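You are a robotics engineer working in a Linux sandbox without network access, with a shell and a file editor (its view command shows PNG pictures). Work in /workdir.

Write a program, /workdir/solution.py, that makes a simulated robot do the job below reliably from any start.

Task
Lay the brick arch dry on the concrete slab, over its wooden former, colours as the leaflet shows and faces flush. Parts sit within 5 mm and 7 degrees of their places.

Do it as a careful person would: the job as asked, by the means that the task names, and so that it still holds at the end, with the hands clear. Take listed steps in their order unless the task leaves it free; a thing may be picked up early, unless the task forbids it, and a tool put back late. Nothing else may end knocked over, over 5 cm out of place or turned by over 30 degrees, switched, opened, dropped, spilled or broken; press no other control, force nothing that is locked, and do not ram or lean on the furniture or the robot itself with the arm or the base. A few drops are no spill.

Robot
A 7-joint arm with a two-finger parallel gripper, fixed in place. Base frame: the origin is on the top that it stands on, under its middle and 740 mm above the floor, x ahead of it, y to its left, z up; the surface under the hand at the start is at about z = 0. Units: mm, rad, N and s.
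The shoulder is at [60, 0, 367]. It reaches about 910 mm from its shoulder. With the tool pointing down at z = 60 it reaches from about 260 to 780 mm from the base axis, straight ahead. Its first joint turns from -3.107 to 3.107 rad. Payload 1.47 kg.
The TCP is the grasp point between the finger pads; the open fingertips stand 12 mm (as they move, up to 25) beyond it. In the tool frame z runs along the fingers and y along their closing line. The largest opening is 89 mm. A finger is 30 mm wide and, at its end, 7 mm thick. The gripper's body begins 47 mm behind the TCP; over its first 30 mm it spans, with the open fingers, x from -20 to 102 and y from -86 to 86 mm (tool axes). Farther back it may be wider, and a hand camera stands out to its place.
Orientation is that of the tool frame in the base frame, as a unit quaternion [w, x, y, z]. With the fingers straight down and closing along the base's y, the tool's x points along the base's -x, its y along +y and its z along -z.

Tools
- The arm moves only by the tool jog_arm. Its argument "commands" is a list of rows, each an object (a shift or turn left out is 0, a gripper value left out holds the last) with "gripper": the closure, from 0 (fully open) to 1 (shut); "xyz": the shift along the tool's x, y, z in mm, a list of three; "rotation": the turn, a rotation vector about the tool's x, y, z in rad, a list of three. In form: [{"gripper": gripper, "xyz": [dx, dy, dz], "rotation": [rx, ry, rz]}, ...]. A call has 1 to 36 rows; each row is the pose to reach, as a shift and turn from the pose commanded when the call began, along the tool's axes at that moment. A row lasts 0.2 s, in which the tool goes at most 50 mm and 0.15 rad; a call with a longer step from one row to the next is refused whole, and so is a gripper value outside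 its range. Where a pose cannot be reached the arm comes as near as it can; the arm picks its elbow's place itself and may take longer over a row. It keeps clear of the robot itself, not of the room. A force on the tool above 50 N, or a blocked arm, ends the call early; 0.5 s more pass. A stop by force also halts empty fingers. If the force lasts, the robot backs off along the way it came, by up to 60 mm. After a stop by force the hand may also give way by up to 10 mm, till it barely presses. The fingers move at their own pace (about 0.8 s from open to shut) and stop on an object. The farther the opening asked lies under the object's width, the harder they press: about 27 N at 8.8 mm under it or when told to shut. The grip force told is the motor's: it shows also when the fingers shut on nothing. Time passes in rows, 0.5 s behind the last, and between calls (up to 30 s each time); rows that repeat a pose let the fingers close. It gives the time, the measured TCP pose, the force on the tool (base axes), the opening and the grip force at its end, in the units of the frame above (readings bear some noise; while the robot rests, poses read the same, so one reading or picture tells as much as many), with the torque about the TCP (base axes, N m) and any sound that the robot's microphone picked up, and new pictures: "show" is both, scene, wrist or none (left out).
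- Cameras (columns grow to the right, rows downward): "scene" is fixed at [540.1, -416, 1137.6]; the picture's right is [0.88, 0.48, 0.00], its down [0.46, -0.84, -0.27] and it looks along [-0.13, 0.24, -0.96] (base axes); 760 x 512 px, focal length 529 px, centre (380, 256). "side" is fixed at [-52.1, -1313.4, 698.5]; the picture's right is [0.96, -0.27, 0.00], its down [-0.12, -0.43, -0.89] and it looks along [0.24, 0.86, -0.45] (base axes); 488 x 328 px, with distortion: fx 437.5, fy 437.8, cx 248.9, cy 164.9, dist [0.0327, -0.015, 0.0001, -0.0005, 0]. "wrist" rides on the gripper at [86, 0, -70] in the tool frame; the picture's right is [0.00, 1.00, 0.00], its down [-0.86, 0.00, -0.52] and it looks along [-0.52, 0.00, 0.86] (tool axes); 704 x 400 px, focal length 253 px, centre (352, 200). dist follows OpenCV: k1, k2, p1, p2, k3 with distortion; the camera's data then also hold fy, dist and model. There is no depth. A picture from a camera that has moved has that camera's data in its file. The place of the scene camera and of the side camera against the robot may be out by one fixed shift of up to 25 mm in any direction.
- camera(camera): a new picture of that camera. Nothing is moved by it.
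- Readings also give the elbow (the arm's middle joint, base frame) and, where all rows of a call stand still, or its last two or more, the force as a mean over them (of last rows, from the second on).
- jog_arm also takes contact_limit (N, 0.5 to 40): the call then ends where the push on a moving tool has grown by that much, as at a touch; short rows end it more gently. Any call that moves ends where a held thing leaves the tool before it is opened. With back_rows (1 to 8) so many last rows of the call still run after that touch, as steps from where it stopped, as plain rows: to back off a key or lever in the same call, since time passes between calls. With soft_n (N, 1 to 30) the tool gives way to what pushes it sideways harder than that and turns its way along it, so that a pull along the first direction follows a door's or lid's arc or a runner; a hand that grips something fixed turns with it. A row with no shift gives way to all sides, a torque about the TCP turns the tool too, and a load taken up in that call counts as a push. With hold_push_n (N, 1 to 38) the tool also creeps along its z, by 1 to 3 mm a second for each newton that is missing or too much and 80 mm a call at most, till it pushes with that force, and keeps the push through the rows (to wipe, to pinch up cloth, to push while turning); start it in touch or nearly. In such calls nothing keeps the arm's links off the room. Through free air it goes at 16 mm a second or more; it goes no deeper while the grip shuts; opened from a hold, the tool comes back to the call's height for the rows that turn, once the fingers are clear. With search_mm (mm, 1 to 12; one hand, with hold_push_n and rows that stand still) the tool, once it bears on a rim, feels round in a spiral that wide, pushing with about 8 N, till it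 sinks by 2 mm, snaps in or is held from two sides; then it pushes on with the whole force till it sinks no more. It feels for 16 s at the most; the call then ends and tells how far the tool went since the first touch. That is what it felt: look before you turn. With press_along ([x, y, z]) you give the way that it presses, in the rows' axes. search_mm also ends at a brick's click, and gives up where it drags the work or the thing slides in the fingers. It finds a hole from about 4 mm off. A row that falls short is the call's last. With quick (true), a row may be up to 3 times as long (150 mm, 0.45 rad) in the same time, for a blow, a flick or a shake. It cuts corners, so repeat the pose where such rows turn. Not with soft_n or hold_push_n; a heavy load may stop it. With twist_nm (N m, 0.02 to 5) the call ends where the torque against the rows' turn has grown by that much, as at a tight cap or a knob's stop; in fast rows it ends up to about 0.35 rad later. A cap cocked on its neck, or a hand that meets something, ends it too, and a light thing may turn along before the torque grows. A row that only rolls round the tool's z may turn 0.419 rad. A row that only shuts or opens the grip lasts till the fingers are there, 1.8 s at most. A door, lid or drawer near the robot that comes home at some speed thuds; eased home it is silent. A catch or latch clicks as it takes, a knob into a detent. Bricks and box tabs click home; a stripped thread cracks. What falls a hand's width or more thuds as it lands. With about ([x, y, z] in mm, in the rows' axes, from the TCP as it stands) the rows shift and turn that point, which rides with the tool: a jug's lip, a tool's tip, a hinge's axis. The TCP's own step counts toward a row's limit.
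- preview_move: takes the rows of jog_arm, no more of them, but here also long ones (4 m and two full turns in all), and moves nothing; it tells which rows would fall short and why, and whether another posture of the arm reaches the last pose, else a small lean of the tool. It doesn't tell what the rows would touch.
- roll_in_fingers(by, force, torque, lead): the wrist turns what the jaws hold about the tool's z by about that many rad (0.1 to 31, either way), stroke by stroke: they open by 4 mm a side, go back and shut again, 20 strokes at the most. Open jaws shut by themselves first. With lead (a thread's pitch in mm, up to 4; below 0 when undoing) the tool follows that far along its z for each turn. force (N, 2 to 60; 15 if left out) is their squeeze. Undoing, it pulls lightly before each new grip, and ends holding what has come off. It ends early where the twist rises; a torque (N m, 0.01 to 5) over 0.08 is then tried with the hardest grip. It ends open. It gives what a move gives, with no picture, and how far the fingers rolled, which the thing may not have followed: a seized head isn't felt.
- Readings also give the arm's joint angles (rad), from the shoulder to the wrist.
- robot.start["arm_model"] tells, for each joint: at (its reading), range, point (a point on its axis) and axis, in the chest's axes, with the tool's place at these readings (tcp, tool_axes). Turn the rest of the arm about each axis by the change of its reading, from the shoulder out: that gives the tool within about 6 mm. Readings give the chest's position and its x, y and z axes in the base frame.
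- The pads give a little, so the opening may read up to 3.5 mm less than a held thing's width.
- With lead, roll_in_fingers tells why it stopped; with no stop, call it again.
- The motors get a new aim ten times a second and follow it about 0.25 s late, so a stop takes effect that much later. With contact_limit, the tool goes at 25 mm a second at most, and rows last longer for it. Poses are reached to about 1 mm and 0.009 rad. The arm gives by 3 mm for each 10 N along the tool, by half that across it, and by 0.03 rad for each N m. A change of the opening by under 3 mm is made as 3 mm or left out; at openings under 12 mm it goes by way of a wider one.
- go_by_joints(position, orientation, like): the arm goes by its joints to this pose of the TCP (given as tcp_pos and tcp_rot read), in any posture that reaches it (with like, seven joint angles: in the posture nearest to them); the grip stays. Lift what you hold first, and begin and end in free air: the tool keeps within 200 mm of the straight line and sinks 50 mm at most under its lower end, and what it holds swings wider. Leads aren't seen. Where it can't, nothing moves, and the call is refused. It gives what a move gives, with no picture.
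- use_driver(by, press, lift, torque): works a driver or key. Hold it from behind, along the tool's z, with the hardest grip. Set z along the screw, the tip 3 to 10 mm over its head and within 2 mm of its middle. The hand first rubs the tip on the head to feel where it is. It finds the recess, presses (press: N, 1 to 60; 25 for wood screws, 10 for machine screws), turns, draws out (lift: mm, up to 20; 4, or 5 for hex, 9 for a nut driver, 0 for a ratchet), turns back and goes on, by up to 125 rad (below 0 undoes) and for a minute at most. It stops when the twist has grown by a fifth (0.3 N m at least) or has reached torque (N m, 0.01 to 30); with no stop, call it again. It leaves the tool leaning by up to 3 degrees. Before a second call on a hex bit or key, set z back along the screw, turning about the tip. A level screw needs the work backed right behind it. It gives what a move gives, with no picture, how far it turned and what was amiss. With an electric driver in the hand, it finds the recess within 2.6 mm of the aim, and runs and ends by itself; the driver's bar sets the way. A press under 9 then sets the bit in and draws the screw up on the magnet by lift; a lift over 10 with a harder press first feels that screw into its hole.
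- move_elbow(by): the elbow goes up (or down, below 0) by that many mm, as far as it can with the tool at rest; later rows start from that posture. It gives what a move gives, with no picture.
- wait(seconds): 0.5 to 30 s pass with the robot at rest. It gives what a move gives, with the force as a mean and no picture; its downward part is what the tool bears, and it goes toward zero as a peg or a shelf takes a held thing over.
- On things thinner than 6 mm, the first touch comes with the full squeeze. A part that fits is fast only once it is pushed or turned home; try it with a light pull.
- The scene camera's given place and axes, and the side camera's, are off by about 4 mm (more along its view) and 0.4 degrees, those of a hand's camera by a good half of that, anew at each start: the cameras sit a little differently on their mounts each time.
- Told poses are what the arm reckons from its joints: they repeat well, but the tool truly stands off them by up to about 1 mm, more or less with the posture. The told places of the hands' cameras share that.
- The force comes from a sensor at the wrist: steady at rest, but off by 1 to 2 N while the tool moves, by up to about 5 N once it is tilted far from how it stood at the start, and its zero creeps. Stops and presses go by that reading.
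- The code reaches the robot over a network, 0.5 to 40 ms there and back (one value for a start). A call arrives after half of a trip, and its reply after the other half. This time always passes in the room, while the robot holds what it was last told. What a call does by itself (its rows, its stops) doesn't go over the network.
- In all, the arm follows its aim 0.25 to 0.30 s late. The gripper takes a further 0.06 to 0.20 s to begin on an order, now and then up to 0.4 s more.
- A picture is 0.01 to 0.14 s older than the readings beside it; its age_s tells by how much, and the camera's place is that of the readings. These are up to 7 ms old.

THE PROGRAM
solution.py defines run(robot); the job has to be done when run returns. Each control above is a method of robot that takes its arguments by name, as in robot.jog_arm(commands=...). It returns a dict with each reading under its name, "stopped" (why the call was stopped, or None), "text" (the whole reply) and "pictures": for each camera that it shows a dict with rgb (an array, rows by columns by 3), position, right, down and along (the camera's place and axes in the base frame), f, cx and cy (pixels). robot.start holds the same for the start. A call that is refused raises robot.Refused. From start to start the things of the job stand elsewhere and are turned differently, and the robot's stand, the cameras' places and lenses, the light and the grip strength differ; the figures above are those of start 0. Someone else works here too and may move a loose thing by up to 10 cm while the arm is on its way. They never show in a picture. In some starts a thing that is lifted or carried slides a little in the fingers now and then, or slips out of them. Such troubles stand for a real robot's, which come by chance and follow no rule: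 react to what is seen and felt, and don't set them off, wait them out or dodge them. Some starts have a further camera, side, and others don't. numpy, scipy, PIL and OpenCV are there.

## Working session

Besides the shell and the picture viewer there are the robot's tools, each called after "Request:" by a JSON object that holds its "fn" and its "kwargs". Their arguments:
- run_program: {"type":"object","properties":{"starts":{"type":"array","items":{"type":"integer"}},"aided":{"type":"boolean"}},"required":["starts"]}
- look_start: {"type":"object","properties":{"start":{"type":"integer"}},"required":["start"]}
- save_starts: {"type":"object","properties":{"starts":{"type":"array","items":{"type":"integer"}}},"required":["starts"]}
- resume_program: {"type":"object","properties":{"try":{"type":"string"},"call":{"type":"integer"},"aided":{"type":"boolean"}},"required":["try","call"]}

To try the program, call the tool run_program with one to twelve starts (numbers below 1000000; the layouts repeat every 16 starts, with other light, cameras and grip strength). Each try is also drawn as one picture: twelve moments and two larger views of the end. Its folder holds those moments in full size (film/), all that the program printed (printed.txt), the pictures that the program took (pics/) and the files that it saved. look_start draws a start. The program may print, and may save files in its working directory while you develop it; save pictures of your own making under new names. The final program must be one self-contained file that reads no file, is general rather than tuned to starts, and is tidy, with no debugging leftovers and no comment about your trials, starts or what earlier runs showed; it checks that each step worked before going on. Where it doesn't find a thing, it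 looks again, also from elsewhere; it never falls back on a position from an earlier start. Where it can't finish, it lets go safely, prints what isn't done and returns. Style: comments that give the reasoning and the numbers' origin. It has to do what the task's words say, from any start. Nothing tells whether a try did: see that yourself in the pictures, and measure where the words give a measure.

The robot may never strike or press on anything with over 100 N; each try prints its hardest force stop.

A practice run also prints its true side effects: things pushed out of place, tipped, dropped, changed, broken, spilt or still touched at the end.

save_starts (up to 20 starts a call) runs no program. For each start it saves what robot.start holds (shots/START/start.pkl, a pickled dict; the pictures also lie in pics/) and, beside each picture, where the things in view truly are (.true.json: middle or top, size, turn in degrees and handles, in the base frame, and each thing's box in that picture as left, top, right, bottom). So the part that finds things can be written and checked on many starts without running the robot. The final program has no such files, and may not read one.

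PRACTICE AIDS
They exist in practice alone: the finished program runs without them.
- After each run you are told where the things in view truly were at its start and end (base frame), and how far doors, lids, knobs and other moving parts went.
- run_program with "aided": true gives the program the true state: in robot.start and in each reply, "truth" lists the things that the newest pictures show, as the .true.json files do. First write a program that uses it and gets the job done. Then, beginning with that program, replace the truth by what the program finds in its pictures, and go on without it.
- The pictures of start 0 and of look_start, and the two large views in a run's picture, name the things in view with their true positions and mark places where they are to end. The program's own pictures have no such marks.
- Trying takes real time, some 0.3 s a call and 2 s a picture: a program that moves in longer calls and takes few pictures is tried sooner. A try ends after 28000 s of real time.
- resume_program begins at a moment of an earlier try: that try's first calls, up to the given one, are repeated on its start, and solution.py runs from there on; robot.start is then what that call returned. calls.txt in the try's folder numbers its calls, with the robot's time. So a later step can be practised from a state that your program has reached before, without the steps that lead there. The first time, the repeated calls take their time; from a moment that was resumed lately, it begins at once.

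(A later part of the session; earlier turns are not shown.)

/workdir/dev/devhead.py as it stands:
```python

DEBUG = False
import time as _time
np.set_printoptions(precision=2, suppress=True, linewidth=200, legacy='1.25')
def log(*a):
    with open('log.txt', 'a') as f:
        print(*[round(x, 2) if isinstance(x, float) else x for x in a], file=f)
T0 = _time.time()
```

View /workdir/v/a.png

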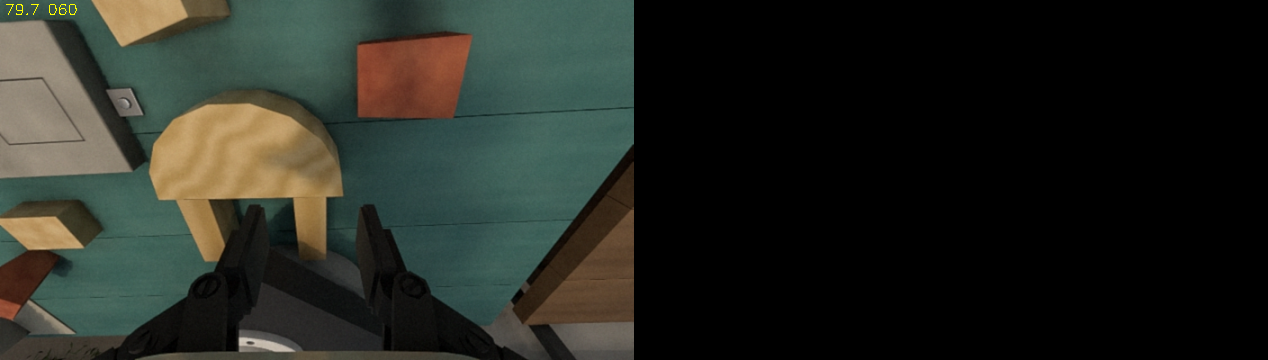

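```bash
cd /workdir && wc -l src/*.py && cat build.sh && cat src/p0_head.py src/p1_arm.py src/p2_parts.py
```

```text
  112 src/p0_head.py
   67 src/p1_arm.py
  204 src/p2_parts.py
  498 src/p3_vision.py
  114 src/p4_motion.py
  270 src/p5_plan.py
  308 src/p6_site.py
  294 src/p7_work.py
 1867 total
#!/bin/bash
# build.sh [final] [extra files]: concatenates the parts into solution.py
cd /workdir
if [ "$1" = final ]; then cat src/p*.py | grep -v '#DEV' > solution.py
else cat src/p0_head.py dev/devhead.py $(ls src/p*.py | tail -n +2) "$@" > solution.py; fi
python3 -m py_compile solution.py && wc -l solution.py
"""Lay a dry brick arch on the slab, over its wooden former.

Units are mm, rad and N. A pose is a 4 x 4 matrix, in the base frame unless said otherwise.
"""
import copy
import functools
import itertools

import cv2
import numpy as np
from scipy.spatial import ConvexHull
from scipy.spatial.transform import Rotation

DEG = np.pi / 180
X, Y, Z = np.eye(3)


# ---------------------------------------------------------------------------------------------
# Poses and solids
# ---------------------------------------------------------------------------------------------

def pose(position=(0, 0, 0), turn=(0, 0, 0)):
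    """The pose with this origin and this rotation vector."""
    T = np.eye(4)
    T[:3, :3] = cv2.Rodrigues(np.array(turn, float))[0]
    T[:3, 3] = position
    return T


def frame(origin, x, y, z):
    """The pose with these axes, which rounding may have left a little out of square."""
    left, _, right = np.linalg.svd(np.column_stack([x, y, z]))
    T = np.eye(4)
    T[:3, :3], T[:3, 3] = left @ right, origin
    return T


def inverse(T):
    back = np.eye(4)
    back[:3, :3], back[:3, 3] = T[:3, :3].T, -T[:3, 3] @ T[:3, :3]
    return back


def place(T, points):
    return np.asarray(points, float) @ T[:3, :3].T + T[:3, 3]


def shifted(T, shift):
    """T moved along the base's axes."""
    return pose(shift) @ T


def turn_of(T):
    return Rotation.from_matrix(T[:3, :3]).as_rotvec()


def apart(A, B):
    """Distance and angle between two poses."""
    cosine = (np.sum(A[:3, :3] * B[:3, :3]) - 1) / 2
    return np.linalg.norm(A[:3, 3] - B[:3, 3]), np.arccos(np.clip(cosine, -1, 1))


def unit(v):
    return v / (np.linalg.norm(v, axis=-1, keepdims=True) + 1e-12)


class Prism:
    """A convex outline in x and z, drawn out along y from y0 to y1."""

    def __init__(self, outline, y0, y1):
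        outline = np.array(outline, float)
        self.outline = outline = outline[ConvexHull(outline).vertices]
        n = len(outline)
        self.corners = np.array([(x, y, z) for y in (y0, y1) for x, z in outline])
        step = unit(np.roll(outline, -1, 0) - outline)
        self.normals = np.vstack([np.c_[step[:, 1], np.zeros(n), -step[:, 0]], -Y, Y])
        self.offsets = (self.corners @ self.normals.T).max(0)
        # Each edge: its two corners, then its two faces.
        self.edges = np.array([edge for i in range(n) for edge in (
            (i, (i + 1) % n, i, n), (n + (i + 1) % n, n + i, i, n + 1),
            (n + i, i, i, (i - 1) % n))])
        self.middle = self.corners.mean(0)
        self.radius = np.linalg.norm(self.corners - self.middle, axis=1).max()

    def distance(self, points):
        """Distance from the nearest face's plane: below 0 inside, never above the true one."""
        return (points @ self.normals.T - self.offsets).max(-1)

    def hides(self, eye, points, grow):
        """Which points lie behind this solid, grown by so many mm, as seen from the eye."""
        room = self.offsets + grow - self.normals @ eye
        rate = (points - eye) @ self.normals.T
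        at = room / np.where(abs(rate) < 1e-9, 1e-9, rate)
        enter = np.where(rate < -1e-9, at, 0).max(1)
        leave = np.where(rate >= -1e-9, at, 1).min(1)
        return np.maximum(enter, 0) < np.minimum(leave, 1)

    def skin(self, spacing):
        """Points on all faces, edges and corners."""
        def line(a, b):
            return np.linspace(a, b, int(np.ceil(np.linalg.norm(b - a) / spacing)) + 1)
        y0, y1 = self.corners[[0, -1], 1]
        rim = np.vstack([line(a, b)[:-1]
                         for a, b in zip(self.outline, np.roll(self.outline, -1, 0))])
        grid = np.array(list(itertools.product(*map(line, rim.min(0), rim.max(0)))))
        grid = grid[(grid @ self.normals[:-2, ::2].T - self.offsets[:-2]).max(1) < -1]
        return np.array([(x, y, z) for y in line(y0, y1) for x, z in rim]
                        + [(x, y, z) for y in (y0, y1) for x, z in grid])


def box(x0, x1, y0, y1, z0, z1):
    return Prism([(x0, z0), (x1, z0), (x1, z1), (x0, z1)], y0, y1)


# ---------------------------------------------------------------------------------------------
# The arm and the hand
# ---------------------------------------------------------------------------------------------

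# The links follow from robot.start["arm_model"] with all joints turned back to zero.
SHOULDER = np.array([60.0, 0.0, 367.0])
UPPER_ARM = np.array([52.5, 0.0, 293.0])
FOREARM = np.array([-77.5, 0.0, 342.5])
WRIST_OFFSET, WRIST_TO_TCP = 76.0, 246.8
# Well inside the told ranges; joint 4 also keeps the arm from being quite stretched.
JOINT_LOW = np.array([-2.9, -1.9, -2.9, 0.7, -1.8, -1.5, -2.95])
JOINT_HIGH = np.array([2.9, 1.9, 2.9, 3.08, 1.8, 2.9, 2.95])
# The wrist camera's told place and axes in the tool frame.
MOUNT = frame([85.7, 0.0, -70.4], Y, [-0.8558, 0, -0.5173], [-0.5173, 0, 0.8558])
FULL_OPENING = 88.9


def links(q):
    """The tool's pose, and the places of the elbow and the wrist, at these joint angles."""
    T = pose(SHOULDER, Z * q[0]) @ pose(turn=Y * q[1]) @ pose(turn=Z * q[2])
    elbow = T @ pose(UPPER_ARM, Y * q[3])
    wrist = elbow @ pose(FOREARM, Z * q[4]) @ pose(turn=Y * q[5])
    tool = wrist @ pose([-WRIST_OFFSET, 0, WRIST_TO_TCP], Z * (q[6] + np.pi))
    return tool, elbow[:3, 3], wrist[:3, 3]


def joints_for(tool):
    """The joint angles for a tool pose with the elbow upright (joint 3 at 0); None if none fit.

    Each angle of joint 7 fixes the wrist's place, and with it the whole arm. The right angle is
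    the one at which joint 6's axis stands square to the forearm.
    """
    x, y, z = tool[:3, :3].T
    upper, fore = np.linalg.norm(UPPER_ARM), np.linalg.norm(FOREARM)
    upper_lean, fore_lean = (np.arctan2(v[0], v[2]) for v in (UPPER_ARM, FOREARM))
    q7 = np.linspace(JOINT_LOW[6], JOINT_HIGH[6], 90)
    c, s = np.cos(q7)[:, None], np.sin(q7)[:, None]
    back, axis6 = s * y - c * x, -s * x - c * y
    wrist = tool[:3, 3] - WRIST_TO_TCP * z + WRIST_OFFSET * back - SHOULDER
    q1, out = np.arctan2(wrist[:, 1], wrist[:, 0]), np.hypot(wrist[:, 0], wrist[:, 1])
    bend = np.arccos(np.clip(((wrist ** 2).sum(1) - upper ** 2 - fore ** 2) / (2 * upper * fore),
                             -1, 1))
    q2 = (np.arctan2(out, wrist[:, 2]) - upper_lean
          - np.arctan2(fore * np.sin(bend), upper + fore * np.cos(bend)))
    q4 = bend + upper_lean - fore_lean
    axis4 = np.c_[-np.sin(q1), np.cos(q1), 0 * q1]
    axis5 = np.sin(q2 + q4)[:, None] * np.cross(axis4, Z) + np.cos(q2 + q4)[:, None] * Z
    q5 = np.arctan2((np.cross(axis4, axis6) * axis5).sum(1), (axis4 * axis6).sum(1))
    q6 = np.arctan2(-(axis5 * back).sum(1), axis5 @ z)
    q, skew = np.c_[q1, q2, 0 * q1, q4, q5, q6, q7], (axis5 * axis6).sum(1)
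    fits = ((q >= JOINT_LOW) & (q <= JOINT_HIGH)).all(1)
    k = np.flatnonzero(fits[:-1] & fits[1:] & (skew[:-1] * skew[1:] <= 0))
    found = q[k] + (q[k + 1] - q[k]) * (skew[k] / (skew[k] - skew[k + 1] + 1e-12))[:, None]
    return min(found, key=lambda joints: abs(joints[4]), default=None)


def hand_down(position, heading, lean=0.0):
    """Fingers down, the camera's side toward heading, the tips swung that way by lean."""
    return pose(position, Z * heading) @ pose(turn=X * np.pi) @ pose(turn=Y * lean)


def aimed_at(point, distance, heading, lean):
    """The tool pose from which the wrist camera looks at the point."""
    tool = hand_down([0, 0, 0], heading, lean)
    return shifted(tool, point - place(tool @ MOUNT, Z * distance))


# ---------------------------------------------------------------------------------------------
# The parts and the arch
# ---------------------------------------------------------------------------------------------

TABLE, GREY, BEIGE, RED, UNSEEN = range(5)
COLOUR_NAMES = {GREY: "grey", BEIGE: "beige", RED: "red"}


class Kind:
    """A shape, with the ways it may rest and the half turns that leave it the same.

    The solids are what pictures are matched with; bulk only hides things and is in the way.
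    Each hold is a solid, a point in it and the axis along which the fingers may close there.
    """

    def __init__(self, name, solids, downs=(), half_turns=(Z,), bulk=(), lines=(), centre=None,
                 holds=None):
        self.name, self.solids, self.lines = name, solids, lines
        self.holds = holds or [(solids[0], solids[0].middle, axis) for axis in (X, Y, Z)]
        self.body = [*solids, *bulk]
        self.corners = np.vstack([s.corners for s in solids])
        self.centre = solids[0].middle if centre is None else np.array(centre, float)
        self.radius = np.linalg.norm(self.corners - self.centre, axis=1).max()
        self.extent = max(np.linalg.norm(s.corners - self.centre, axis=1).max() for s in self.body)
        self.symmetries = [np.eye(4)] + [pose(turn=axis * np.pi) for axis in half_turns]
        self.stances = [self.resting_on(unit(np.array(down, float))) for down in downs]

    def skin(self):
        return np.vstack([solid.skin(10) for solid in self.solids])

    def resting_on(self, down):
        """The pose with that direction downward, on z = 0, with the centre over the origin."""
        axis = np.cross(down, -Z)
        T = pose(turn=(unit(axis) if axis.any() else Y) * np.arccos(-down[2]))
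        return shifted(T, -np.r_[place(T, self.centre)[:2], place(T, self.corners)[:, 2].min()])


class Thing:
    def __init__(self, kind, colour, T):
        self.kind, self.colour, self.T = kind, colour, T

    def __str__(self):
        return self.kind.name if self.kind is FORMER else (
            f"{COLOUR_NAMES[self.colour]} {self.kind.name}")

    @property
    def centre(self):
        return place(self.T, self.kind.centre)

    def at(self, T):
        return Thing(self.kind, self.colour, T)

    def distance(self, points):
        local = place(inverse(self.T), points)
        return np.min([s.distance(local) for s in self.kind.body], 0)

    def hides(self, eye, points, grow):
        back = inverse(self.T)
        eye, points = place(back, eye), place(back, points)
        return np.any([s.hides(eye, points, grow) for s in self.kind.body], 0)

    def settled(self, floor=0.0):
        """The thing in the nearest of its stances, on a floor of that height."""
        stance = max((stance @ S for S in self.kind.symmetries for stance in self.kind.stances),
                     key=lambda stance: stance[2, :3] @ self.T[2, :3])
        yaw = (self.T[:3, :3] @ stance[:3, :3].T)[:2, :2]
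        heading = np.arctan2(yaw[1, 0] - yaw[0, 1], np.trace(yaw))
        return self.at(pose([*self.centre[:2], floor], Z * heading) @ stance)

    def error_to(self, goal):
        """How far it is off the goal, in mm and rad, whichever way round it lies."""
        turn = min(apart(self.T @ S, goal)[1] for S in self.kind.symmetries)
        return np.array([np.linalg.norm(self.centre - place(goal, self.kind.centre)), turn])


# Sizes of the kit, measured in pictures. Nine wedges of 20 degrees make a half ring, 85 mm in
# radius to their inner faces, on two piers of three straight bricks.
HALF_WEDGE = 10 * DEG
INNER_RADIUS, WEDGE_LENGTH, KEY_LENGTH, COURSE, DEPTH = 85.0, 66.0, 84.0, 30.0, 50.0
SPRINGING = 3 * COURSE
PIER_MIDDLE = 120.3
SLAB_THICKNESS = 20.0


def wedge_kind(name, length):
    """A wedge: z runs from its narrow end to its wide one, y through the arch."""
    narrow, wide = np.tan(HALF_WEDGE) * (INNER_RADIUS + np.array([0, length])) - 0.1
    outline = [(side * x, z * length / 2) for side in (1, -1) for x, z in ((narrow, -1), (wide, 1))]
    flank = (np.cos(HALF_WEDGE), 0, -np.sin(HALF_WEDGE))
    return Kind(name, [Prism(outline, -DEPTH / 2, DEPTH / 2)], downs=[-Z, flank, Z, Y],
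                centre=(0, 0, length / 6 * (wide - narrow) / (wide + narrow)))


def former_kind():
    """A half disc of nine facets on two legs; the origin is between the feet."""
    angles = 2 * HALF_WEDGE * np.arange(10)
    disc = Prism(np.c_[86.0 * np.cos(angles), SPRINGING + 86.0 * np.sin(angles)], -22, 22)
    legs = [box(x - 15, x + 15, -22, 22, 0, SPRINGING) for x in (-54, 54)]
    # Standing; on a face; on a flank; fallen on something, with its crown or its feet raised.
    fallen = [(0, np.sin(a * DEG), -np.cos(a * DEG)) for a in (58, 73, 106)]
    holds = [(disc, (58 * np.cos(a), 0, SPRINGING + 58 * np.sin(a)), Y) for a in angles[1:] - 10 * DEG]
    holds += [(leg, (leg.middle[0], 0, z), X) for leg in legs for z in (45, 60)]
    return Kind("wooden former", [disc, *legs], downs=[-Z, Y, (1, 0, -0.1), *fallen],
                centre=(0, 0, 103), holds=holds)


def slab_kind():
    """The origin is the middle of the top, on which a line is drawn round each pier's place."""
    lines = []
    for side in (1, -1):
        c = [(side * (PIER_MIDDLE + x), y, 0) for x, y in
             ((-34.6, -25.5), (34.6, -25.5), (34.6, 25.5), (-34.6, 25.5))]
        lines += zip(c, c[1:] + c[:1])
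    sockets = [box(x - 20, x + 20, -27, 27, 0, 17) for x in (-54, 54)]
    lugs = box(-204, 204, -13, 13, -SLAB_THICKNESS, -11)
    return Kind("slab", [box(-180, 180, -60, 60, -SLAB_THICKNESS, 0)], downs=[-Z],
                bulk=[*sockets, lugs], lines=np.array(lines))


def leaflet_kind():
    """A board of 420 by 300 mm that leans back by 30 degrees, toward +x, on a ribbed foot."""
    board = Prism([(0, 5.6), (152.7, 263.8), (155.3, 262.3), (2.6, 4.1)], -210, 210)
    foot = Prism([(0, 0), (150, 255), (195, 0)], -210, 210)
    kind = Kind("leaflet", [board], half_turns=(), bulk=[foot], centre=(30, 0, 50))
    kind.stances = [pose([-30, 0, 0])]
    return kind


STRAIGHT = Kind("straight brick", [box(-34, 34, -DEPTH / 2, DEPTH / 2, -COURSE / 2, COURSE / 2)],
                downs=[-Z, Y, X], half_turns=(X, Y, Z))
WEDGE = wedge_kind("wedge brick", WEDGE_LENGTH)
KEYSTONE = wedge_kind("keystone", KEY_LENGTH)
FORMER, SLAB, LEAFLET = former_kind(), slab_kind(), leaflet_kind()
SLAB_WITH_FORMER = Kind("slab", SLAB.solids + FORMER.solids, bulk=SLAB.body[1:], lines=SLAB.lines)
SORTS = [(BEIGE, [FORMER]), (RED, [STRAIGHT, WEDGE]), (BEIGE, [STRAIGHT, WEDGE]), (GREY, [KEYSTONE])]

# The robot's own plate with its turntable, the flange and its plugs; its column and its mast.
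STAND = Thing(Kind("stand", [box(-138, 138, -131, 216, 66, 101)], bulk=[
    box(-125, 125, -52, 52, 0, 66), box(-52, 52, -125, 125, 0, 66), box(-90, 90, -90, 90, 0, 66),
    box(-5, 125, -65, 65, 101, 112), box(-40, 10, -30, 30, 101, 150)]), GREY, np.eye(4))
COLUMN = Thing(Kind("column", [box(8, 112, -52, 52, 112, 430), box(-130, -66, 128, 192, 101, 1200)]),
               GREY, np.eye(4))

# The leaflet's steps 3 to 9, two bricks each, from the slab upward.
COURSE_COLOURS = [RED, BEIGE, RED, BEIGE, RED, BEIGE, RED]


# The task allows 5 mm and 7 degrees; the rest is left for the camera's error.
GOOD_FIT = np.array([3.8, 5.5 * DEG])


class Seat(Thing):
    """Where a part is to end, and the way by which it leaves there without rubbing."""

    def __init__(self, kind, colour, T, way_out):
        super().__init__(kind, colour, T)
        self.way_out = unit(np.array(way_out, float))

    def suits(self, part):
        return part.kind is self.kind and part.colour == self.colour


def arch_seats(slab):
    """The seats in the leaflet's order: the former, both sides course by course, the keystone."""
    def ring(angle, length):
        return pose(Z * SPRINGING, Y * (np.pi / 2 - angle)) @ pose(Z * (INNER_RADIUS + length / 2))

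    seats = [Seat(FORMER, BEIGE, slab, Z)]
    for course, colour in enumerate(COURSE_COLOURS):
        for half in (slab, slab @ pose(turn=Z * np.pi)):
            if course < 3:      # slightly from outside, past the former's widest point
                T = half @ pose([PIER_MIDDLE, 0, COURSE * (course + 0.5)])
                seats.append(Seat(STRAIGHT, colour, T, T[:3, :3] @ (0.3, 0, 1)))
            else:               # between the former and the brick below
                T = half @ ring((2 * course - 5) * HALF_WEDGE, WEDGE_LENGTH)
                seats.append(Seat(WEDGE, colour, T, T[:3, :3] @ (-1, 0, 0.8)))
    return seats + [Seat(KEYSTONE, GREY, slab @ ring(np.pi / 2, KEY_LENGTH), Z)]


def hand_at(tool, opening):
    """The gripper as a thing, from the told measures and from pictures of it.

    First come the two fingers and their links, which are 55 mm long, so that the tips advance as
    they close; then the body, the camera on its bracket, and the block across from the camera.
    """
    half, tip = opening / 2, fingertip(opening)
    blade = np.array([(0, 0), (7, 0), (15, -10), (16, -50), (0, -50)]) + (half, tip)
    link = [*np.array([(2, -41), (15, -41)]) + (half, tip), (54 + 0.72 * half, -44),
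            (54 + 0.72 * half, -62), (52, -90), (14, -90), (14, -74)]
    solids = [Prism(np.array(outline) * [side, 1], -width, width)
              for outline, width in ((blade, 15), (link, 19)) for side in (1, -1)]
    solids += [box(-53, 53, -23, 23, -80, -45), box(-53, 53, -36, 36, -150, -80),
               box(-15, 15, -108, -72, -100, -58), box(-8, 8, -90, -36, -126, -88),
               box(-15, 15, 36, 57, -118, -81)]
    # Prisms are drawn out along y, so this frame's x is the closing line.
    return Thing(Kind("hand", solids), GREY, tool @ pose(turn=Z * np.pi / 2))


def fingertip(opening):
    """How far the fingertips stand beyond the TCP: 12 mm when open, 25 mm at most."""
    return np.sqrt(55.0 ** 2 - (35.5 - (FULL_OPENING - opening) / 2) ** 2) - 30.0
```

```bash
cd /workdir && cat src/p3_vision.py
```

```text
# ---------------------------------------------------------------------------------------------
# Seeing
# ---------------------------------------------------------------------------------------------

def hues(rgb):
    """Log ratios red / green and green / blue, which shade hardly changes, and the green."""
    smooth = cv2.GaussianBlur(rgb.astype(np.float32), (0, 0), 0.8)
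    red, green, blue = np.moveaxis(np.log(smooth + 6), 2, 0)
    return red - green, green - blue, smooth[..., 1]


def table_hue(rgb):
    """The hues of the blue-green table, which serve as a white balance; None if little shows."""
    warm, yellow, green = hues(rgb)
    table = (warm < -0.08) & (yellow < 0.3) & (green > 30)
    return (np.median(warm[table]), np.median(yellow[table])) if table.mean() > 0.08 else None


class View:
    """One picture, with each pixel sorted by its colour."""

    def __init__(self, picture, balance, correction=np.eye(4), opening=None):
        self.rgb = picture["rgb"].astype(np.float32)
        self.told = frame(picture["position"], picture["right"], picture["down"], picture["along"])
        self.camera = self.told @ correction
        self.tool = self.told @ inverse(MOUNT)
        self.focal, self.middle = picture["f"], np.array([picture["cx"], picture["cy"]]) - 0.5
        self.size = np.array(self.rgb.shape[1::-1])
        # Against the table, red lies at (0.95, 0.25), beige and wood at (0.53, 0.28), and stone,
        # concrete and metal at (0.45, 0). The borders are drawn about halfway between.
        warm, yellow, _ = hues(picture["rgb"])
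        warm, yellow = warm - balance[0], yellow - balance[1]
        self.colours = np.select([(warm < 0.23) & (yellow < 0.2), warm > 0.74, yellow > 0.125],
                                 [TABLE, RED, BEIGE], GREY).astype(np.uint8)
        self.hand = []
        if opening is not None:
            self.size[1] -= 22      # the gripper's body may show along the lower edge
            self.colours[self.size[1]:] = UNSEEN
            self.hand = [Thing(Kind("fingers", hand_at(self.tool, opening).kind.solids[:4]), GREY,
                               hand_at(self.tool, opening).T)]

    @property
    def eye(self):
        return self.camera[:3, 3]

    def project(self, points):
        """Pixel positions and depths."""
        local = (points - self.eye) @ self.camera[:3, :3]
        depth = local[..., 2]
        return local[..., :2] * (self.focal / np.maximum(depth, 5))[..., None] + self.middle, depth

    def shows(self, points, margin=0):
        pixels, depth = self.project(points)
        return ((pixels >= margin) & (pixels <= self.size - 1 - margin)).all(-1) & (depth > 25)

    def sample(self, image, points):
        """The image's values where the points appear; 0 outside the picture."""
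        u, v = np.clip(np.rint(self.project(points)[0]), 0, self.size - 1).astype(int).T
        return image[v, u] * self.shows(points)

    def cover(self, corners, mask=None):
        """Add the patch that a convex set of corners covers to a mask."""
        mask = np.zeros(self.colours.shape, np.uint8) if mask is None else mask
        depth = self.project(corners)[1] - 15
        if (depth < 0).any() and (depth > 0).any():     # cut off what lies behind the lens
            a, b = corners[depth > 0, None], corners[depth < 0]
            share = depth[depth > 0, None] / (depth[depth > 0, None] - depth[depth < 0])
            corners = np.vstack([a[:, 0], (a + (b - a) * share[..., None]).reshape(-1, 3)])
        if (depth > 0).any():
            hull = cv2.convexHull(np.rint(self.project(corners)[0] * 8).astype(np.int32))
            cv2.fillConvexPoly(mask, hull, 1, shift=3)
        return mask

    def outline(self, things, grow=0):
        """The pixels that these things cover, grown (or shrunk) by so many pixels."""
        mask = np.zeros(self.colours.shape, np.uint8)
        for thing in things:
            for solid in thing.kind.body:
                self.cover(place(thing.T, solid.corners), mask)
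        change = cv2.dilate if grow > 0 else cv2.erode
        return change(mask, np.ones((2 * abs(grow) + 1,) * 2, np.uint8)) > 0

    def evidence(self, colours, known, table=None):
        """+1 for pixels of these colours, -1 for others, 0 for those that tell nothing."""
        weight = np.where(np.isin(self.colours, colours), 1.0, -1.0).astype(np.float32)
        weight[(self.colours == UNSEEN) | self.outline(self.hand, 7)] = 0
        weight[self.outline([t for t in known if t.colour in colours or t.kind is LEAFLET], 3)] = 0
        # A known thing of another colour may hide what is sought, or be hidden by it.
        weight[self.outline([t for t in known if t.kind is not SLAB], 2) & (weight < 0)] = 0
        if table is not None:       # the ground beyond the table has the bricks' colours
            weight[self.cover(table) == 0] = 0
        return weight

    def in_line_with(self, thing, others):
        """Those of the others that are near enough to the line of sight to hide some of it."""
        sight = thing.centre - self.eye
        others = [other for other in others if other.T is not thing.T]
        centres = np.reshape([other.centre for other in others], (-1, 3)) - self.eye
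        share = np.clip(centres @ sight / (sight @ sight), 0, 1)
        miss = np.linalg.norm(centres - share[:, None] * sight, axis=1) - share * thing.kind.radius
        return [other for other, by in zip(others, miss) if by < other.kind.extent]

    def edges(self, thing, others, reach):
        """Look for a thing's visible edges within about reach pixels of where they should be.

        For points along them: the point, the pixels it moves across the edge for each mm,
        the pixels by which the edge was found off, the contrast there, and whether the point
        is on the thing's outline.
        """
        eye = place(inverse(thing.T), self.eye)
        ends, outer = [*thing.kind.lines], [False] * len(thing.kind.lines)
        for solid in thing.kind.solids:
            a, b, f, g = solid.edges.T
            sight = unit(eye - (solid.corners[a] + solid.corners[b]) / 2)
            facing = np.sort([(sight * solid.normals[k]).sum(1) for k in (f, g)], 0)
            # A blunt edge does not show, and one beside a face that is seen nearly edge-on
            # could be mistaken for its neighbour.
            rim = (facing[0] <= 0) & (facing[1] > 0)
            plain = rim | (facing[0] > 0.12) & ((solid.normals[f] * solid.normals[g]).sum(1) < 0.7)
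            ends += zip(solid.corners[a[plain]], solid.corners[b[plain]])
            outer += list(rim[plain])
        points, tangents, which = [np.zeros((0, 3))], [], []
        for k, (a, b) in enumerate(place(thing.T, ends)):
            length = np.linalg.norm(np.subtract(*self.project(np.array([a, b]))[0]))
            shares = np.linspace(0, 1, int(min(length, 900) / 3) + 1)[1:-1, None]
            points.append(a + (b - a) * shares)
            tangents += [unit(b - a)] * len(shares)
            which += [k] * len(shares)
        points = np.vstack(points)
        seen = self.shows(points, 5) & ~thing.hides(self.eye, points, -0.2)
        local = place(inverse(thing.T), points)
        seen &= sum(solid.distance(local) < 0.1 for solid in thing.kind.body) < 2
        for other in [*self.hand, *self.in_line_with(thing, others)]:
            if seen.any():
                seen[seen] = ~other.hides(self.eye, points[seen], 2 if other in self.hand else -1)
        if not seen.any():
            return np.zeros((0, 3)), np.zeros((0, 3)), np.zeros(0), np.zeros(0), np.zeros(0, bool)
        points, tangents, which = points[seen], np.array(tangents)[seen], np.array(which)[seen]
        drawn = which < len(thing.kind.lines)

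        pixels, depth = self.project(points)
        along = unit(self.project(points + tangents)[0] - pixels)
        across = along[:, ::-1] * [1, -1]
        steps = np.arange(-np.ceil(3 * reach) - 2, np.ceil(3 * reach) + 2.1, 0.5)
        profile = 0
        for aside in (-1.2, 0, 1.2):
            at = ((pixels + aside * along)[:, None] + across[:, None] * steps[:, None])
            profile += cv2.remap(self.rgb, at.astype(np.float32), None, cv2.INTER_CUBIC,
                                 borderMode=cv2.BORDER_REPLICATE) / 3
        before, here, after, steps = profile[:, :-4], profile[:, 2:-2], profile[:, 4:], steps[2:-2]
        contrast = np.where(drawn[:, None], (before + after - 2 * here).sum(2).clip(0),
                            np.linalg.norm(after - before, axis=2))
        left, mid, right = contrast[:, :-2], contrast[:, 1:-1], contrast[:, 2:]
        peaks = np.sqrt(mid) * ((mid > left) & (mid >= right))
        best = (peaks * np.exp(-0.5 * (steps[1:-1] / reach) ** 2)).argmax(1)
        left, mid, right = (c[np.arange(len(best)), best] for c in (left, mid, right))
        vertex = 0.5 * (left - right) / np.minimum(left + right - 2 * mid, -1e-6)
        offset = steps[1:-1][best] + 0.5 * np.clip(vertex, -1, 1)
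        slope = np.c_[self.focal * across, -((pixels - self.middle) * across).sum(1)]
        slope = slope / depth[:, None] @ self.camera[:3, :3].T
        return points, slope, offset, mid, np.array(outer)[which]


def motion_rows(points, slope, axes):
    """How the edge points move across their edges with a shift and turn in the frame axes."""
    lever = np.cross(points - axes[:3, 3], slope)
    return np.c_[slope @ axes[:3, :3], lever @ axes[:3, :3]]


def solve(rows, offsets, contrast, reach, spread, so_far):
    """Least squares for a step, with stray and faint edges weighed down.

    spread is how far each unknown may be expected to go in all, so_far how far it has gone.
    """
    step = np.zeros(len(spread))
    trust = np.clip((contrast - 5) / 25, 0, 1)
    for width in (reach, reach / 2, reach / 3, reach / 3):
        weight = trust / (1 + ((offsets - rows @ step) / max(width, 0.4)) ** 2)
        step = np.linalg.solve((rows.T * weight) @ rows + np.diag(spread ** -2.0),
                               (rows.T * weight) @ offsets - so_far * spread ** -2.0)
    return step


# How far a pose may be off (mm along, then rad about three axes): flat on the table, or anyhow.
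ON_TABLE = np.array([20, 20, 0.2, 0.001, 0.001, 0.5])
ANYHOW = np.array([20, 20, 20, 0.3, 0.3, 0.3])
# Seen again from nearby: a part anywhere, a part on the table, and the slab.
NEARBY = np.array([4, 4, 4, 0.06, 0.06, 0.06])
NEAR_FLAT = np.array([20, 20, 0.3, 0.003, 0.003, 0.5])
DRIFT = np.array([0.7, 0.7, 0.4, 0.0007, 0.0007, 0.002])
# In the tool's axes: a part between the pads can only slide along them and turn on them.
IN_FINGERS = np.array([10, 1, 10, 0.01, 0.3, 0.01])


def fit_edges(thing, views, others, spread, axes=None, reaches=(3, 2, 1.5, 1, 1)):
    """The thing, moved till its edges lie on those in the pictures."""
    axes = pose(thing.centre) if axes is None else axes
    start, so_far = inverse(axes) @ thing.T, np.zeros(6)
    for reach in reaches:
        points, slope, offsets, contrast, _ = map(
            np.concatenate, zip(*(view.edges(thing, others, reach) for view in views)))
        rows = motion_rows(points, slope, shifted(axes, axes[:3, :3] @ so_far[:3]))
        so_far = so_far + solve(rows, offsets, contrast, reach, spread, so_far)
        thing = thing.at(axes @ pose(so_far[:3], so_far[3:]) @ start)
    return thing


def edge_match(thing, views, others):
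    """The share of a thing's visible edges that the pictures show within 1.3 pixels.

    An inner edge between two faces that are lit alike does not show, so it counts little.
    """
    _, _, offsets, contrast, outer = map(
        np.concatenate, zip(*(view.edges(thing, others, 2) for view in views)))
    found = (abs(offsets) < 1.3) & (contrast > 8)
    return found.sum() / (np.where(found | outer, 1, 0.4).sum() + 5)


def colour_shares(thing, views, others):
    """How much of each colour the pictures show where the thing should be in plain sight.

    A few points prove nothing, so the shares add up to 1 only where there are many.
    """
    counts = np.zeros(UNSEEN + 1)
    skin = place(thing.T, thing.kind.skin)
    for view in views:
        if view.shows(skin).any():
            plain = view.outline([thing], -3) & ~view.outline(view.hand, 7)
            points = skin[view.sample(plain, skin) & ~thing.hides(view.eye, skin, -0.2)]
            for other in view.in_line_with(thing, others):
                points = points[~other.hides(view.eye, points, 3)]
            counts += np.bincount(view.sample(view.colours, points), minlength=UNSEEN + 1)
    return counts[:UNSEEN] / (counts[:UNSEEN].sum() + 2)


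# The slab is sought before the camera's mount is known, the leaflet only as an obstacle.
LEAST_MATCH = {SLAB: 0.55, LEAFLET: 0.1, FORMER: 0.55}


class Evidence:
    """How much of the right colour, less how much of a wrong one, a pose's outline holds.

    Sums along the picture's rows turn the sum over an outline into one along its rim.
    """

    def __init__(self, views, colours, known, table=None):
        self.views = views
        self.weights = [view.evidence(colours, known, table) for view in views]
        self.sums = [np.pad(np.cumsum(w, 1), ((1, 1), (1, 0))) for w in self.weights]

    def about(self, thing, most=7):
        """The same evidence, from only those views that show most of the thing."""
        points = place(thing.T, thing.kind.skin[::5])
        worth = [abs(view.sample(weight, points)).mean() / np.linalg.norm(thing.centre - view.eye)
                 for view, weight in zip(self.views, self.weights)]
        best = [k for k in np.argsort(worth)[-most:] if worth[k] > 0.15 * max(worth)]
        few = copy.copy(self)
        few.views, few.weights, few.sums = ([items[k] for k in best]
                                            for items in (self.views, self.weights, self.sums))
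        return few

    def votes(self, points):
        return sum(view.sample(w, points) for view, w in zip(self.views, self.weights))

    def score(self, kind, poses, samples=4):
        """In square mm, summed over the views, for each of many poses."""
        turns, origins = poses[:, :3, :3], poses[:, :3, 3]
        centres = turns @ kind.centre + origins
        shares = ((np.arange(samples) + 0.5) / samples)[:, None]
        total = np.zeros(len(poses))
        for view, sums in zip(self.views, self.sums):
            inside = np.flatnonzero(view.shows(centres, -1.2 * kind.radius))
            if not len(inside):
                continue
            R, t = turns[inside], origins[inside, None]
            scale = (view.project(centres[inside])[1] / view.focal) ** 2
            for solid in kind.solids:
                a, b, f, g = solid.edges.T
                corners = (R.reshape(-1, 3) @ solid.corners.T).reshape(len(R), 3, -1)
                pixels = view.project(corners.transpose(0, 2, 1) + t)[0].astype(np.float32)
                front = (((view.eye - t) @ R)[:, 0] @ solid.normals.T > solid.offsets).astype(int)
                which, edge = np.nonzero(front[:, f] - front[:, g])
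                start, end = pixels[which, a[edge]], pixels[which, b[edge]]
                at = np.rint(start[:, None] + (end - start)[:, None] * shares + [0.5, 1])
                u, v = np.clip(at, 0, np.array(sums.shape[::-1]) - 1).astype(int).T
                rim = (sums[v, u].mean(0) * (end - start)[:, 1]
                       * (front[which, f[edge]] - front[which, g[edge]]))
                total[inside] += np.bincount(which, rim, len(inside)) * scale
        return total

    def climb(self, thing, steps, axes=None, rounds=7):
        """The pose nearby with the best score; steps are the first strides for six freedoms."""
        axes = pose(thing.centre) if axes is None else axes
        moves = np.array(list(itertools.product(*[(0, -s, s) if s else (0,) for s in steps])))
        samples = int(thing.kind.radius / 12) + 5
        for _ in range(rounds):
            nudges = np.tile(np.eye(4), (len(moves), 1, 1))
            nudges[:, :3, :3] = Rotation.from_rotvec(moves[:, 3:]).as_matrix()
            nudges[:, :3, 3] = moves[:, :3]
            poses = axes @ nudges @ inverse(axes) @ thing.T
            best = self.score(thing.kind, poses, samples).argmax()
            thing, axes = thing.at(poses[best]), axes @ nudges[best]
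            moves = moves * (0.5 if best == 0 else 0.85)
        return thing

    def agreement(self, thing):
        """The share of the telling pixels within its outline that have its colour."""
        bare = Thing(Kind("", thing.kind.solids), thing.colour, thing.T)
        inside = np.concatenate([weight[view.outline([bare], -2)]
                                 for view, weight in zip(self.views, self.weights)])
        return (inside > 0).sum() / (np.count_nonzero(inside) + 10)


def search(views, known, table, kinds, colour, floor, colours=None, most=1):
    """Find things of these kinds and this colour that are not among the known ones.

    Every stance is tried at every heading wherever the pictures have the colour to spare. At
    the best place each stance is fitted by its edges, and the best match is taken if it is good.
    floor(points) gives the height of what a thing would rest on.
    """
    colours = colours or [colour]
    evidence = Evidence(views, colours, known, table)
    size = kinds[0].radius
    pitch = 8 if size < 80 else 15
    grid = table_grid(table, pitch, 5)
    grid[:, 2] = floor(grid)
    trials = []
    for kind in kinds:
        for stance in kind.stances:
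            twofold = any(np.allclose((stance @ S)[2], stance[2]) for S in kind.symmetries[1:])
            headings = np.array([pose(turn=Z * a * DEG)
                                 for a in range(0, 180 if twofold else 360, 15 if size < 80 else 10)])
            spots = grid
            for aside in (0 * X, 9 * X, -9 * X, 9 * Y, -9 * Y):
                spots = spots[evidence.votes(spots + place(stance, kind.centre) + aside) > 0]
            if len(spots):
                poses = np.tile(headings @ stance, (len(spots), 1, 1))
                poses[:, :3, 3] += np.repeat(spots, len(headings), 0)
                centres = np.repeat(spots[:, :2], len(headings), 0)
                trials.append((kind, poses, centres, evidence.score(kind, poses, int(size / 25) + 2)))

    found = []
    for _ in range(2 * most + 4):
        tops = [scores.max() for *_, scores in trials]
        if len(found) == most or max(tops, default=0) < 0.4 * size ** 2:
            break
        _, _, centres, scores = trials[np.argmax(tops)]
        spot = centres[scores.argmax()]
        guesses = []
        for kind, poses, centres, scores in trials:
            near = (np.linalg.norm(centres - spot, axis=1) < 0.7 * size) & (scores > 0.6 * max(tops))
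            poses, scores = poses[near], scores[near]
            while scores.any():     # the best pose for each heading that is truly another
                best = poses[scores.argmax()]
                guesses.append((scores.max(), Thing(kind, colour, best)))
                for S in kind.symmetries:
                    scores[(poses[:, :3, :3] * (best @ S)[:3, :3]).sum((1, 2)) > 2.2] = 0
        guesses = [guess for _, guess in sorted(guesses, key=lambda pair: -pair[0])[:12]]
        thing = best_guess(guesses, evidence, known + found, ON_TABLE)
        if thing is not None:
            found.append(thing)
            evidence = Evidence(views, colours, known + found, table)
        for kind, poses, centres, scores in trials:
            gap = np.linalg.norm(centres - (spot if thing is None else thing.centre[:2]), axis=1)
            scores[gap < 0.8 * size] = 0
            again = (gap < 3 * size) & (scores > 0)
            if thing is not None and again.any():
                scores[again] = evidence.score(kind, poses[again])
    return found


def search_anyhow(views, known, table, kinds, colour, near):
    """Find one thing that leans or lies on something else, within 300 mm of a point.

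    Its place is where most pictures have its colour to spare; there all turns are tried.
    """
    evidence = Evidence(views, [colour], known, table)
    size = kinds[0].radius
    grid = table_grid(table, 12, 0)
    grid = grid[np.linalg.norm((grid - near)[:, :2], axis=1) < 300]
    grid = (grid + np.arange(15, 320, 12)[:, None, None] * Z).reshape(-1, 3)
    grid = grid[evidence.votes(grid) > 1]
    grid = grid[np.min([thing.distance(grid) for thing in known], 0) > 8]
    votes = sum(evidence.votes(grid + 9 * aside) for aside in (X, -X, Y, -Y, Z, -Z))
    turns = Rotation.random(1200, random_state=0).as_matrix()
    for _ in range(3):
        if votes.max(initial=0) < 10:
            break
        spot = grid[votes.argmax()]
        close = np.linalg.norm(grid - spot, axis=1) < size
        spot = grid[close & (votes > 0.75 * votes.max())].mean(0)
        votes[close] = 0
        guesses = []
        for kind in kinds:
            poses = np.tile(np.eye(4), (len(turns), 1, 1))
            poses[:, :3, :3], poses[:, :3, 3] = turns, spot - turns @ kind.centre
            guesses += [Thing(kind, colour, poses[k])
                        for k in np.argsort(-evidence.score(kind, poses))[:10]]
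        thing = best_guess(guesses, evidence, known, ANYHOW)
        if thing:
            return [thing]
    return []


def best_guess(guesses, evidence, known, spread):
    """The guess that fits best, once moved within the spread; None if even that fits badly."""
    size = guesses[0].kind.radius
    evidence = evidence.about(guesses[0])
    views = evidence.views
    steps = np.array([4, 4, 4, 5 / size, 5 / size, 5 / size]) * (spread >= ANYHOW)
    guesses = [evidence.climb(guess, steps) for guess in guesses]
    scores = np.array([evidence.score(guess.kind, guess.T[None], 12)[0] for guess in guesses])
    best = (0, 0, None)
    for k in np.argsort(-scores)[:6]:
        if views and scores[k] > 0.8 * scores.max():
            fitted = fit_edges(guesses[k], views, known, spread)
            match = edge_match(fitted, views, known)
            merit = match * evidence.score(fitted.kind, fitted.T[None], 12)[0]
            if merit > best[0] and not overlaps(fitted, known):
                best = (merit, match, fitted)
    _, match, thing = best
    if DEBUG: log('guess', thing and (thing.kind.name, thing.colour, thing.centre.round(), thing.T[2, :3].round(2), evidence.agreement(thing).round(2)), round(match, 2), spread is ANYHOW)  #DEV
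    return thing if match > LEAST_MATCH.get(guesses[0].kind, 0.68) and evidence.agreement(thing) > 0.85 else None


def overlaps(thing, others):
    """Whether a thing would reach well into the table or into one of the others."""
    points = place(thing.T, thing.kind.skin)
    return points[:, 2].min() < -5 or any(other.distance(points).min() < -7 for other in others
                                          if other.kind is not LEAFLET)


def table_outline(views):
    """The corners of the rectangle round the robot's foot and all that shows of the table's top."""
    axis = np.arange(-1200, 1200, 6.0)
    grid = np.array(np.meshgrid(axis, axis, [0.0])).reshape(3, -1).T
    seen = sum(view.sample((view.colours == TABLE) & ~view.outline(view.hand, 7), grid)
               for view in views) + (np.linalg.norm(grid, axis=1) < 125)
    solid = cv2.morphologyEx((seen > 0).reshape(len(axis), -1).astype(np.uint8), cv2.MORPH_OPEN,
                             np.ones((7, 7), np.uint8))
    _, labels, stats, _ = cv2.connectedComponentsWithStats(solid)
    areas = np.r_[0, stats[1:, cv2.CC_STAT_AREA]]
    top = grid[(areas > 0.02 * areas.max())[labels].ravel()]
    return np.c_[cv2.boxPoints(cv2.minAreaRect(top[:, :2].astype(np.float32))), np.zeros(4)]


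def inside_table(table, points):
    """How far the points lie within the table's edges."""
    sides = unit(np.roll(table, -1, 0) - table)
    reach = (np.asarray(points) - table.mean(0)) @ sides.T
    return (((table - table.mean(0)) @ sides.T).max(0) - reach).min(-1)


def table_grid(table, pitch, margin):
    x, y = (np.arange(table[:, k].min(), table[:, k].max(), pitch) for k in (0, 1))
    grid = np.array(np.meshgrid(x, y, [0.0])).reshape(3, -1).T
    return grid[inside_table(table, grid) > margin]


def wall_behind(table):
    """Posts stand along the long edge by the robot's foot: all beyond it counts as a wall."""
    sides = np.roll(table, -1, 0) - table
    outward = unit(np.roll(sides, 1, 0))
    distance = (outward * table).sum(1)
    rear = min(np.argsort(np.linalg.norm(sides, axis=1))[2:], key=distance.__getitem__)
    axes = frame(outward[rear] * distance[rear], outward[rear], np.cross(Z, outward[rear]), Z)
    return Thing(Kind("wall", [box(-15, 900, -1500, 1500, 0, 1500)]), GREY, axes)


def calibrate(views, things, others, correction):
    """Fit the camera's place on the hand together with things that rest on the table.

    The mount is told to be off by some 2.5 mm and 0.004 rad, and the arm by up to 1 mm, which
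    gives each view a little freedom of its own. Returns the correction; the things are moved.
    """
    spread = np.r_[[2.5] * 3, [0.004] * 3, np.tile([0.4] * 3 + [0.001] * 3, len(views)),
                   np.tile([20, 20, 0.7, 0.002, 0.002, 0.5], len(things))]
    so_far = np.r_[correction[:3, 3], turn_of(correction), np.zeros(len(spread) - 6)]
    axes = [pose(thing.centre) for thing in things]
    starts = [inverse(A) @ thing.T for A, thing in zip(axes, things)]
    for reach in (4, 3, 2, 1.5, 1, 1, None):
        mount, *shifts = [pose(v[:3], v[3:]) for v in so_far.reshape(-1, 6)]
        for view, own in zip(views, shifts):
            view.camera = view.told @ mount @ (own if reach else np.eye(4))
        for thing, A, start, shift in zip(things, axes, starts, shifts[len(views):]):
            thing.T = A @ shift @ start
        if reach is None:
            return mount
        found = []
        for (i, view), (k, thing) in itertools.product(enumerate(views), enumerate(things)):
            points, slope, offsets, contrast, _ = view.edges(thing, [*things, *others], reach)
            rows = np.zeros((len(points), len(spread) // 6, 6))
            rows[:, 0] = rows[:, 1 + i] = -motion_rows(points, slope, view.camera)
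            rows[:, 1 + len(views) + k] = motion_rows(points, slope, axes[k])
            found.append((rows.reshape(len(points), len(spread)), offsets, contrast))
        so_far = so_far + solve(*map(np.concatenate, zip(*found)), reach, spread, so_far)
```

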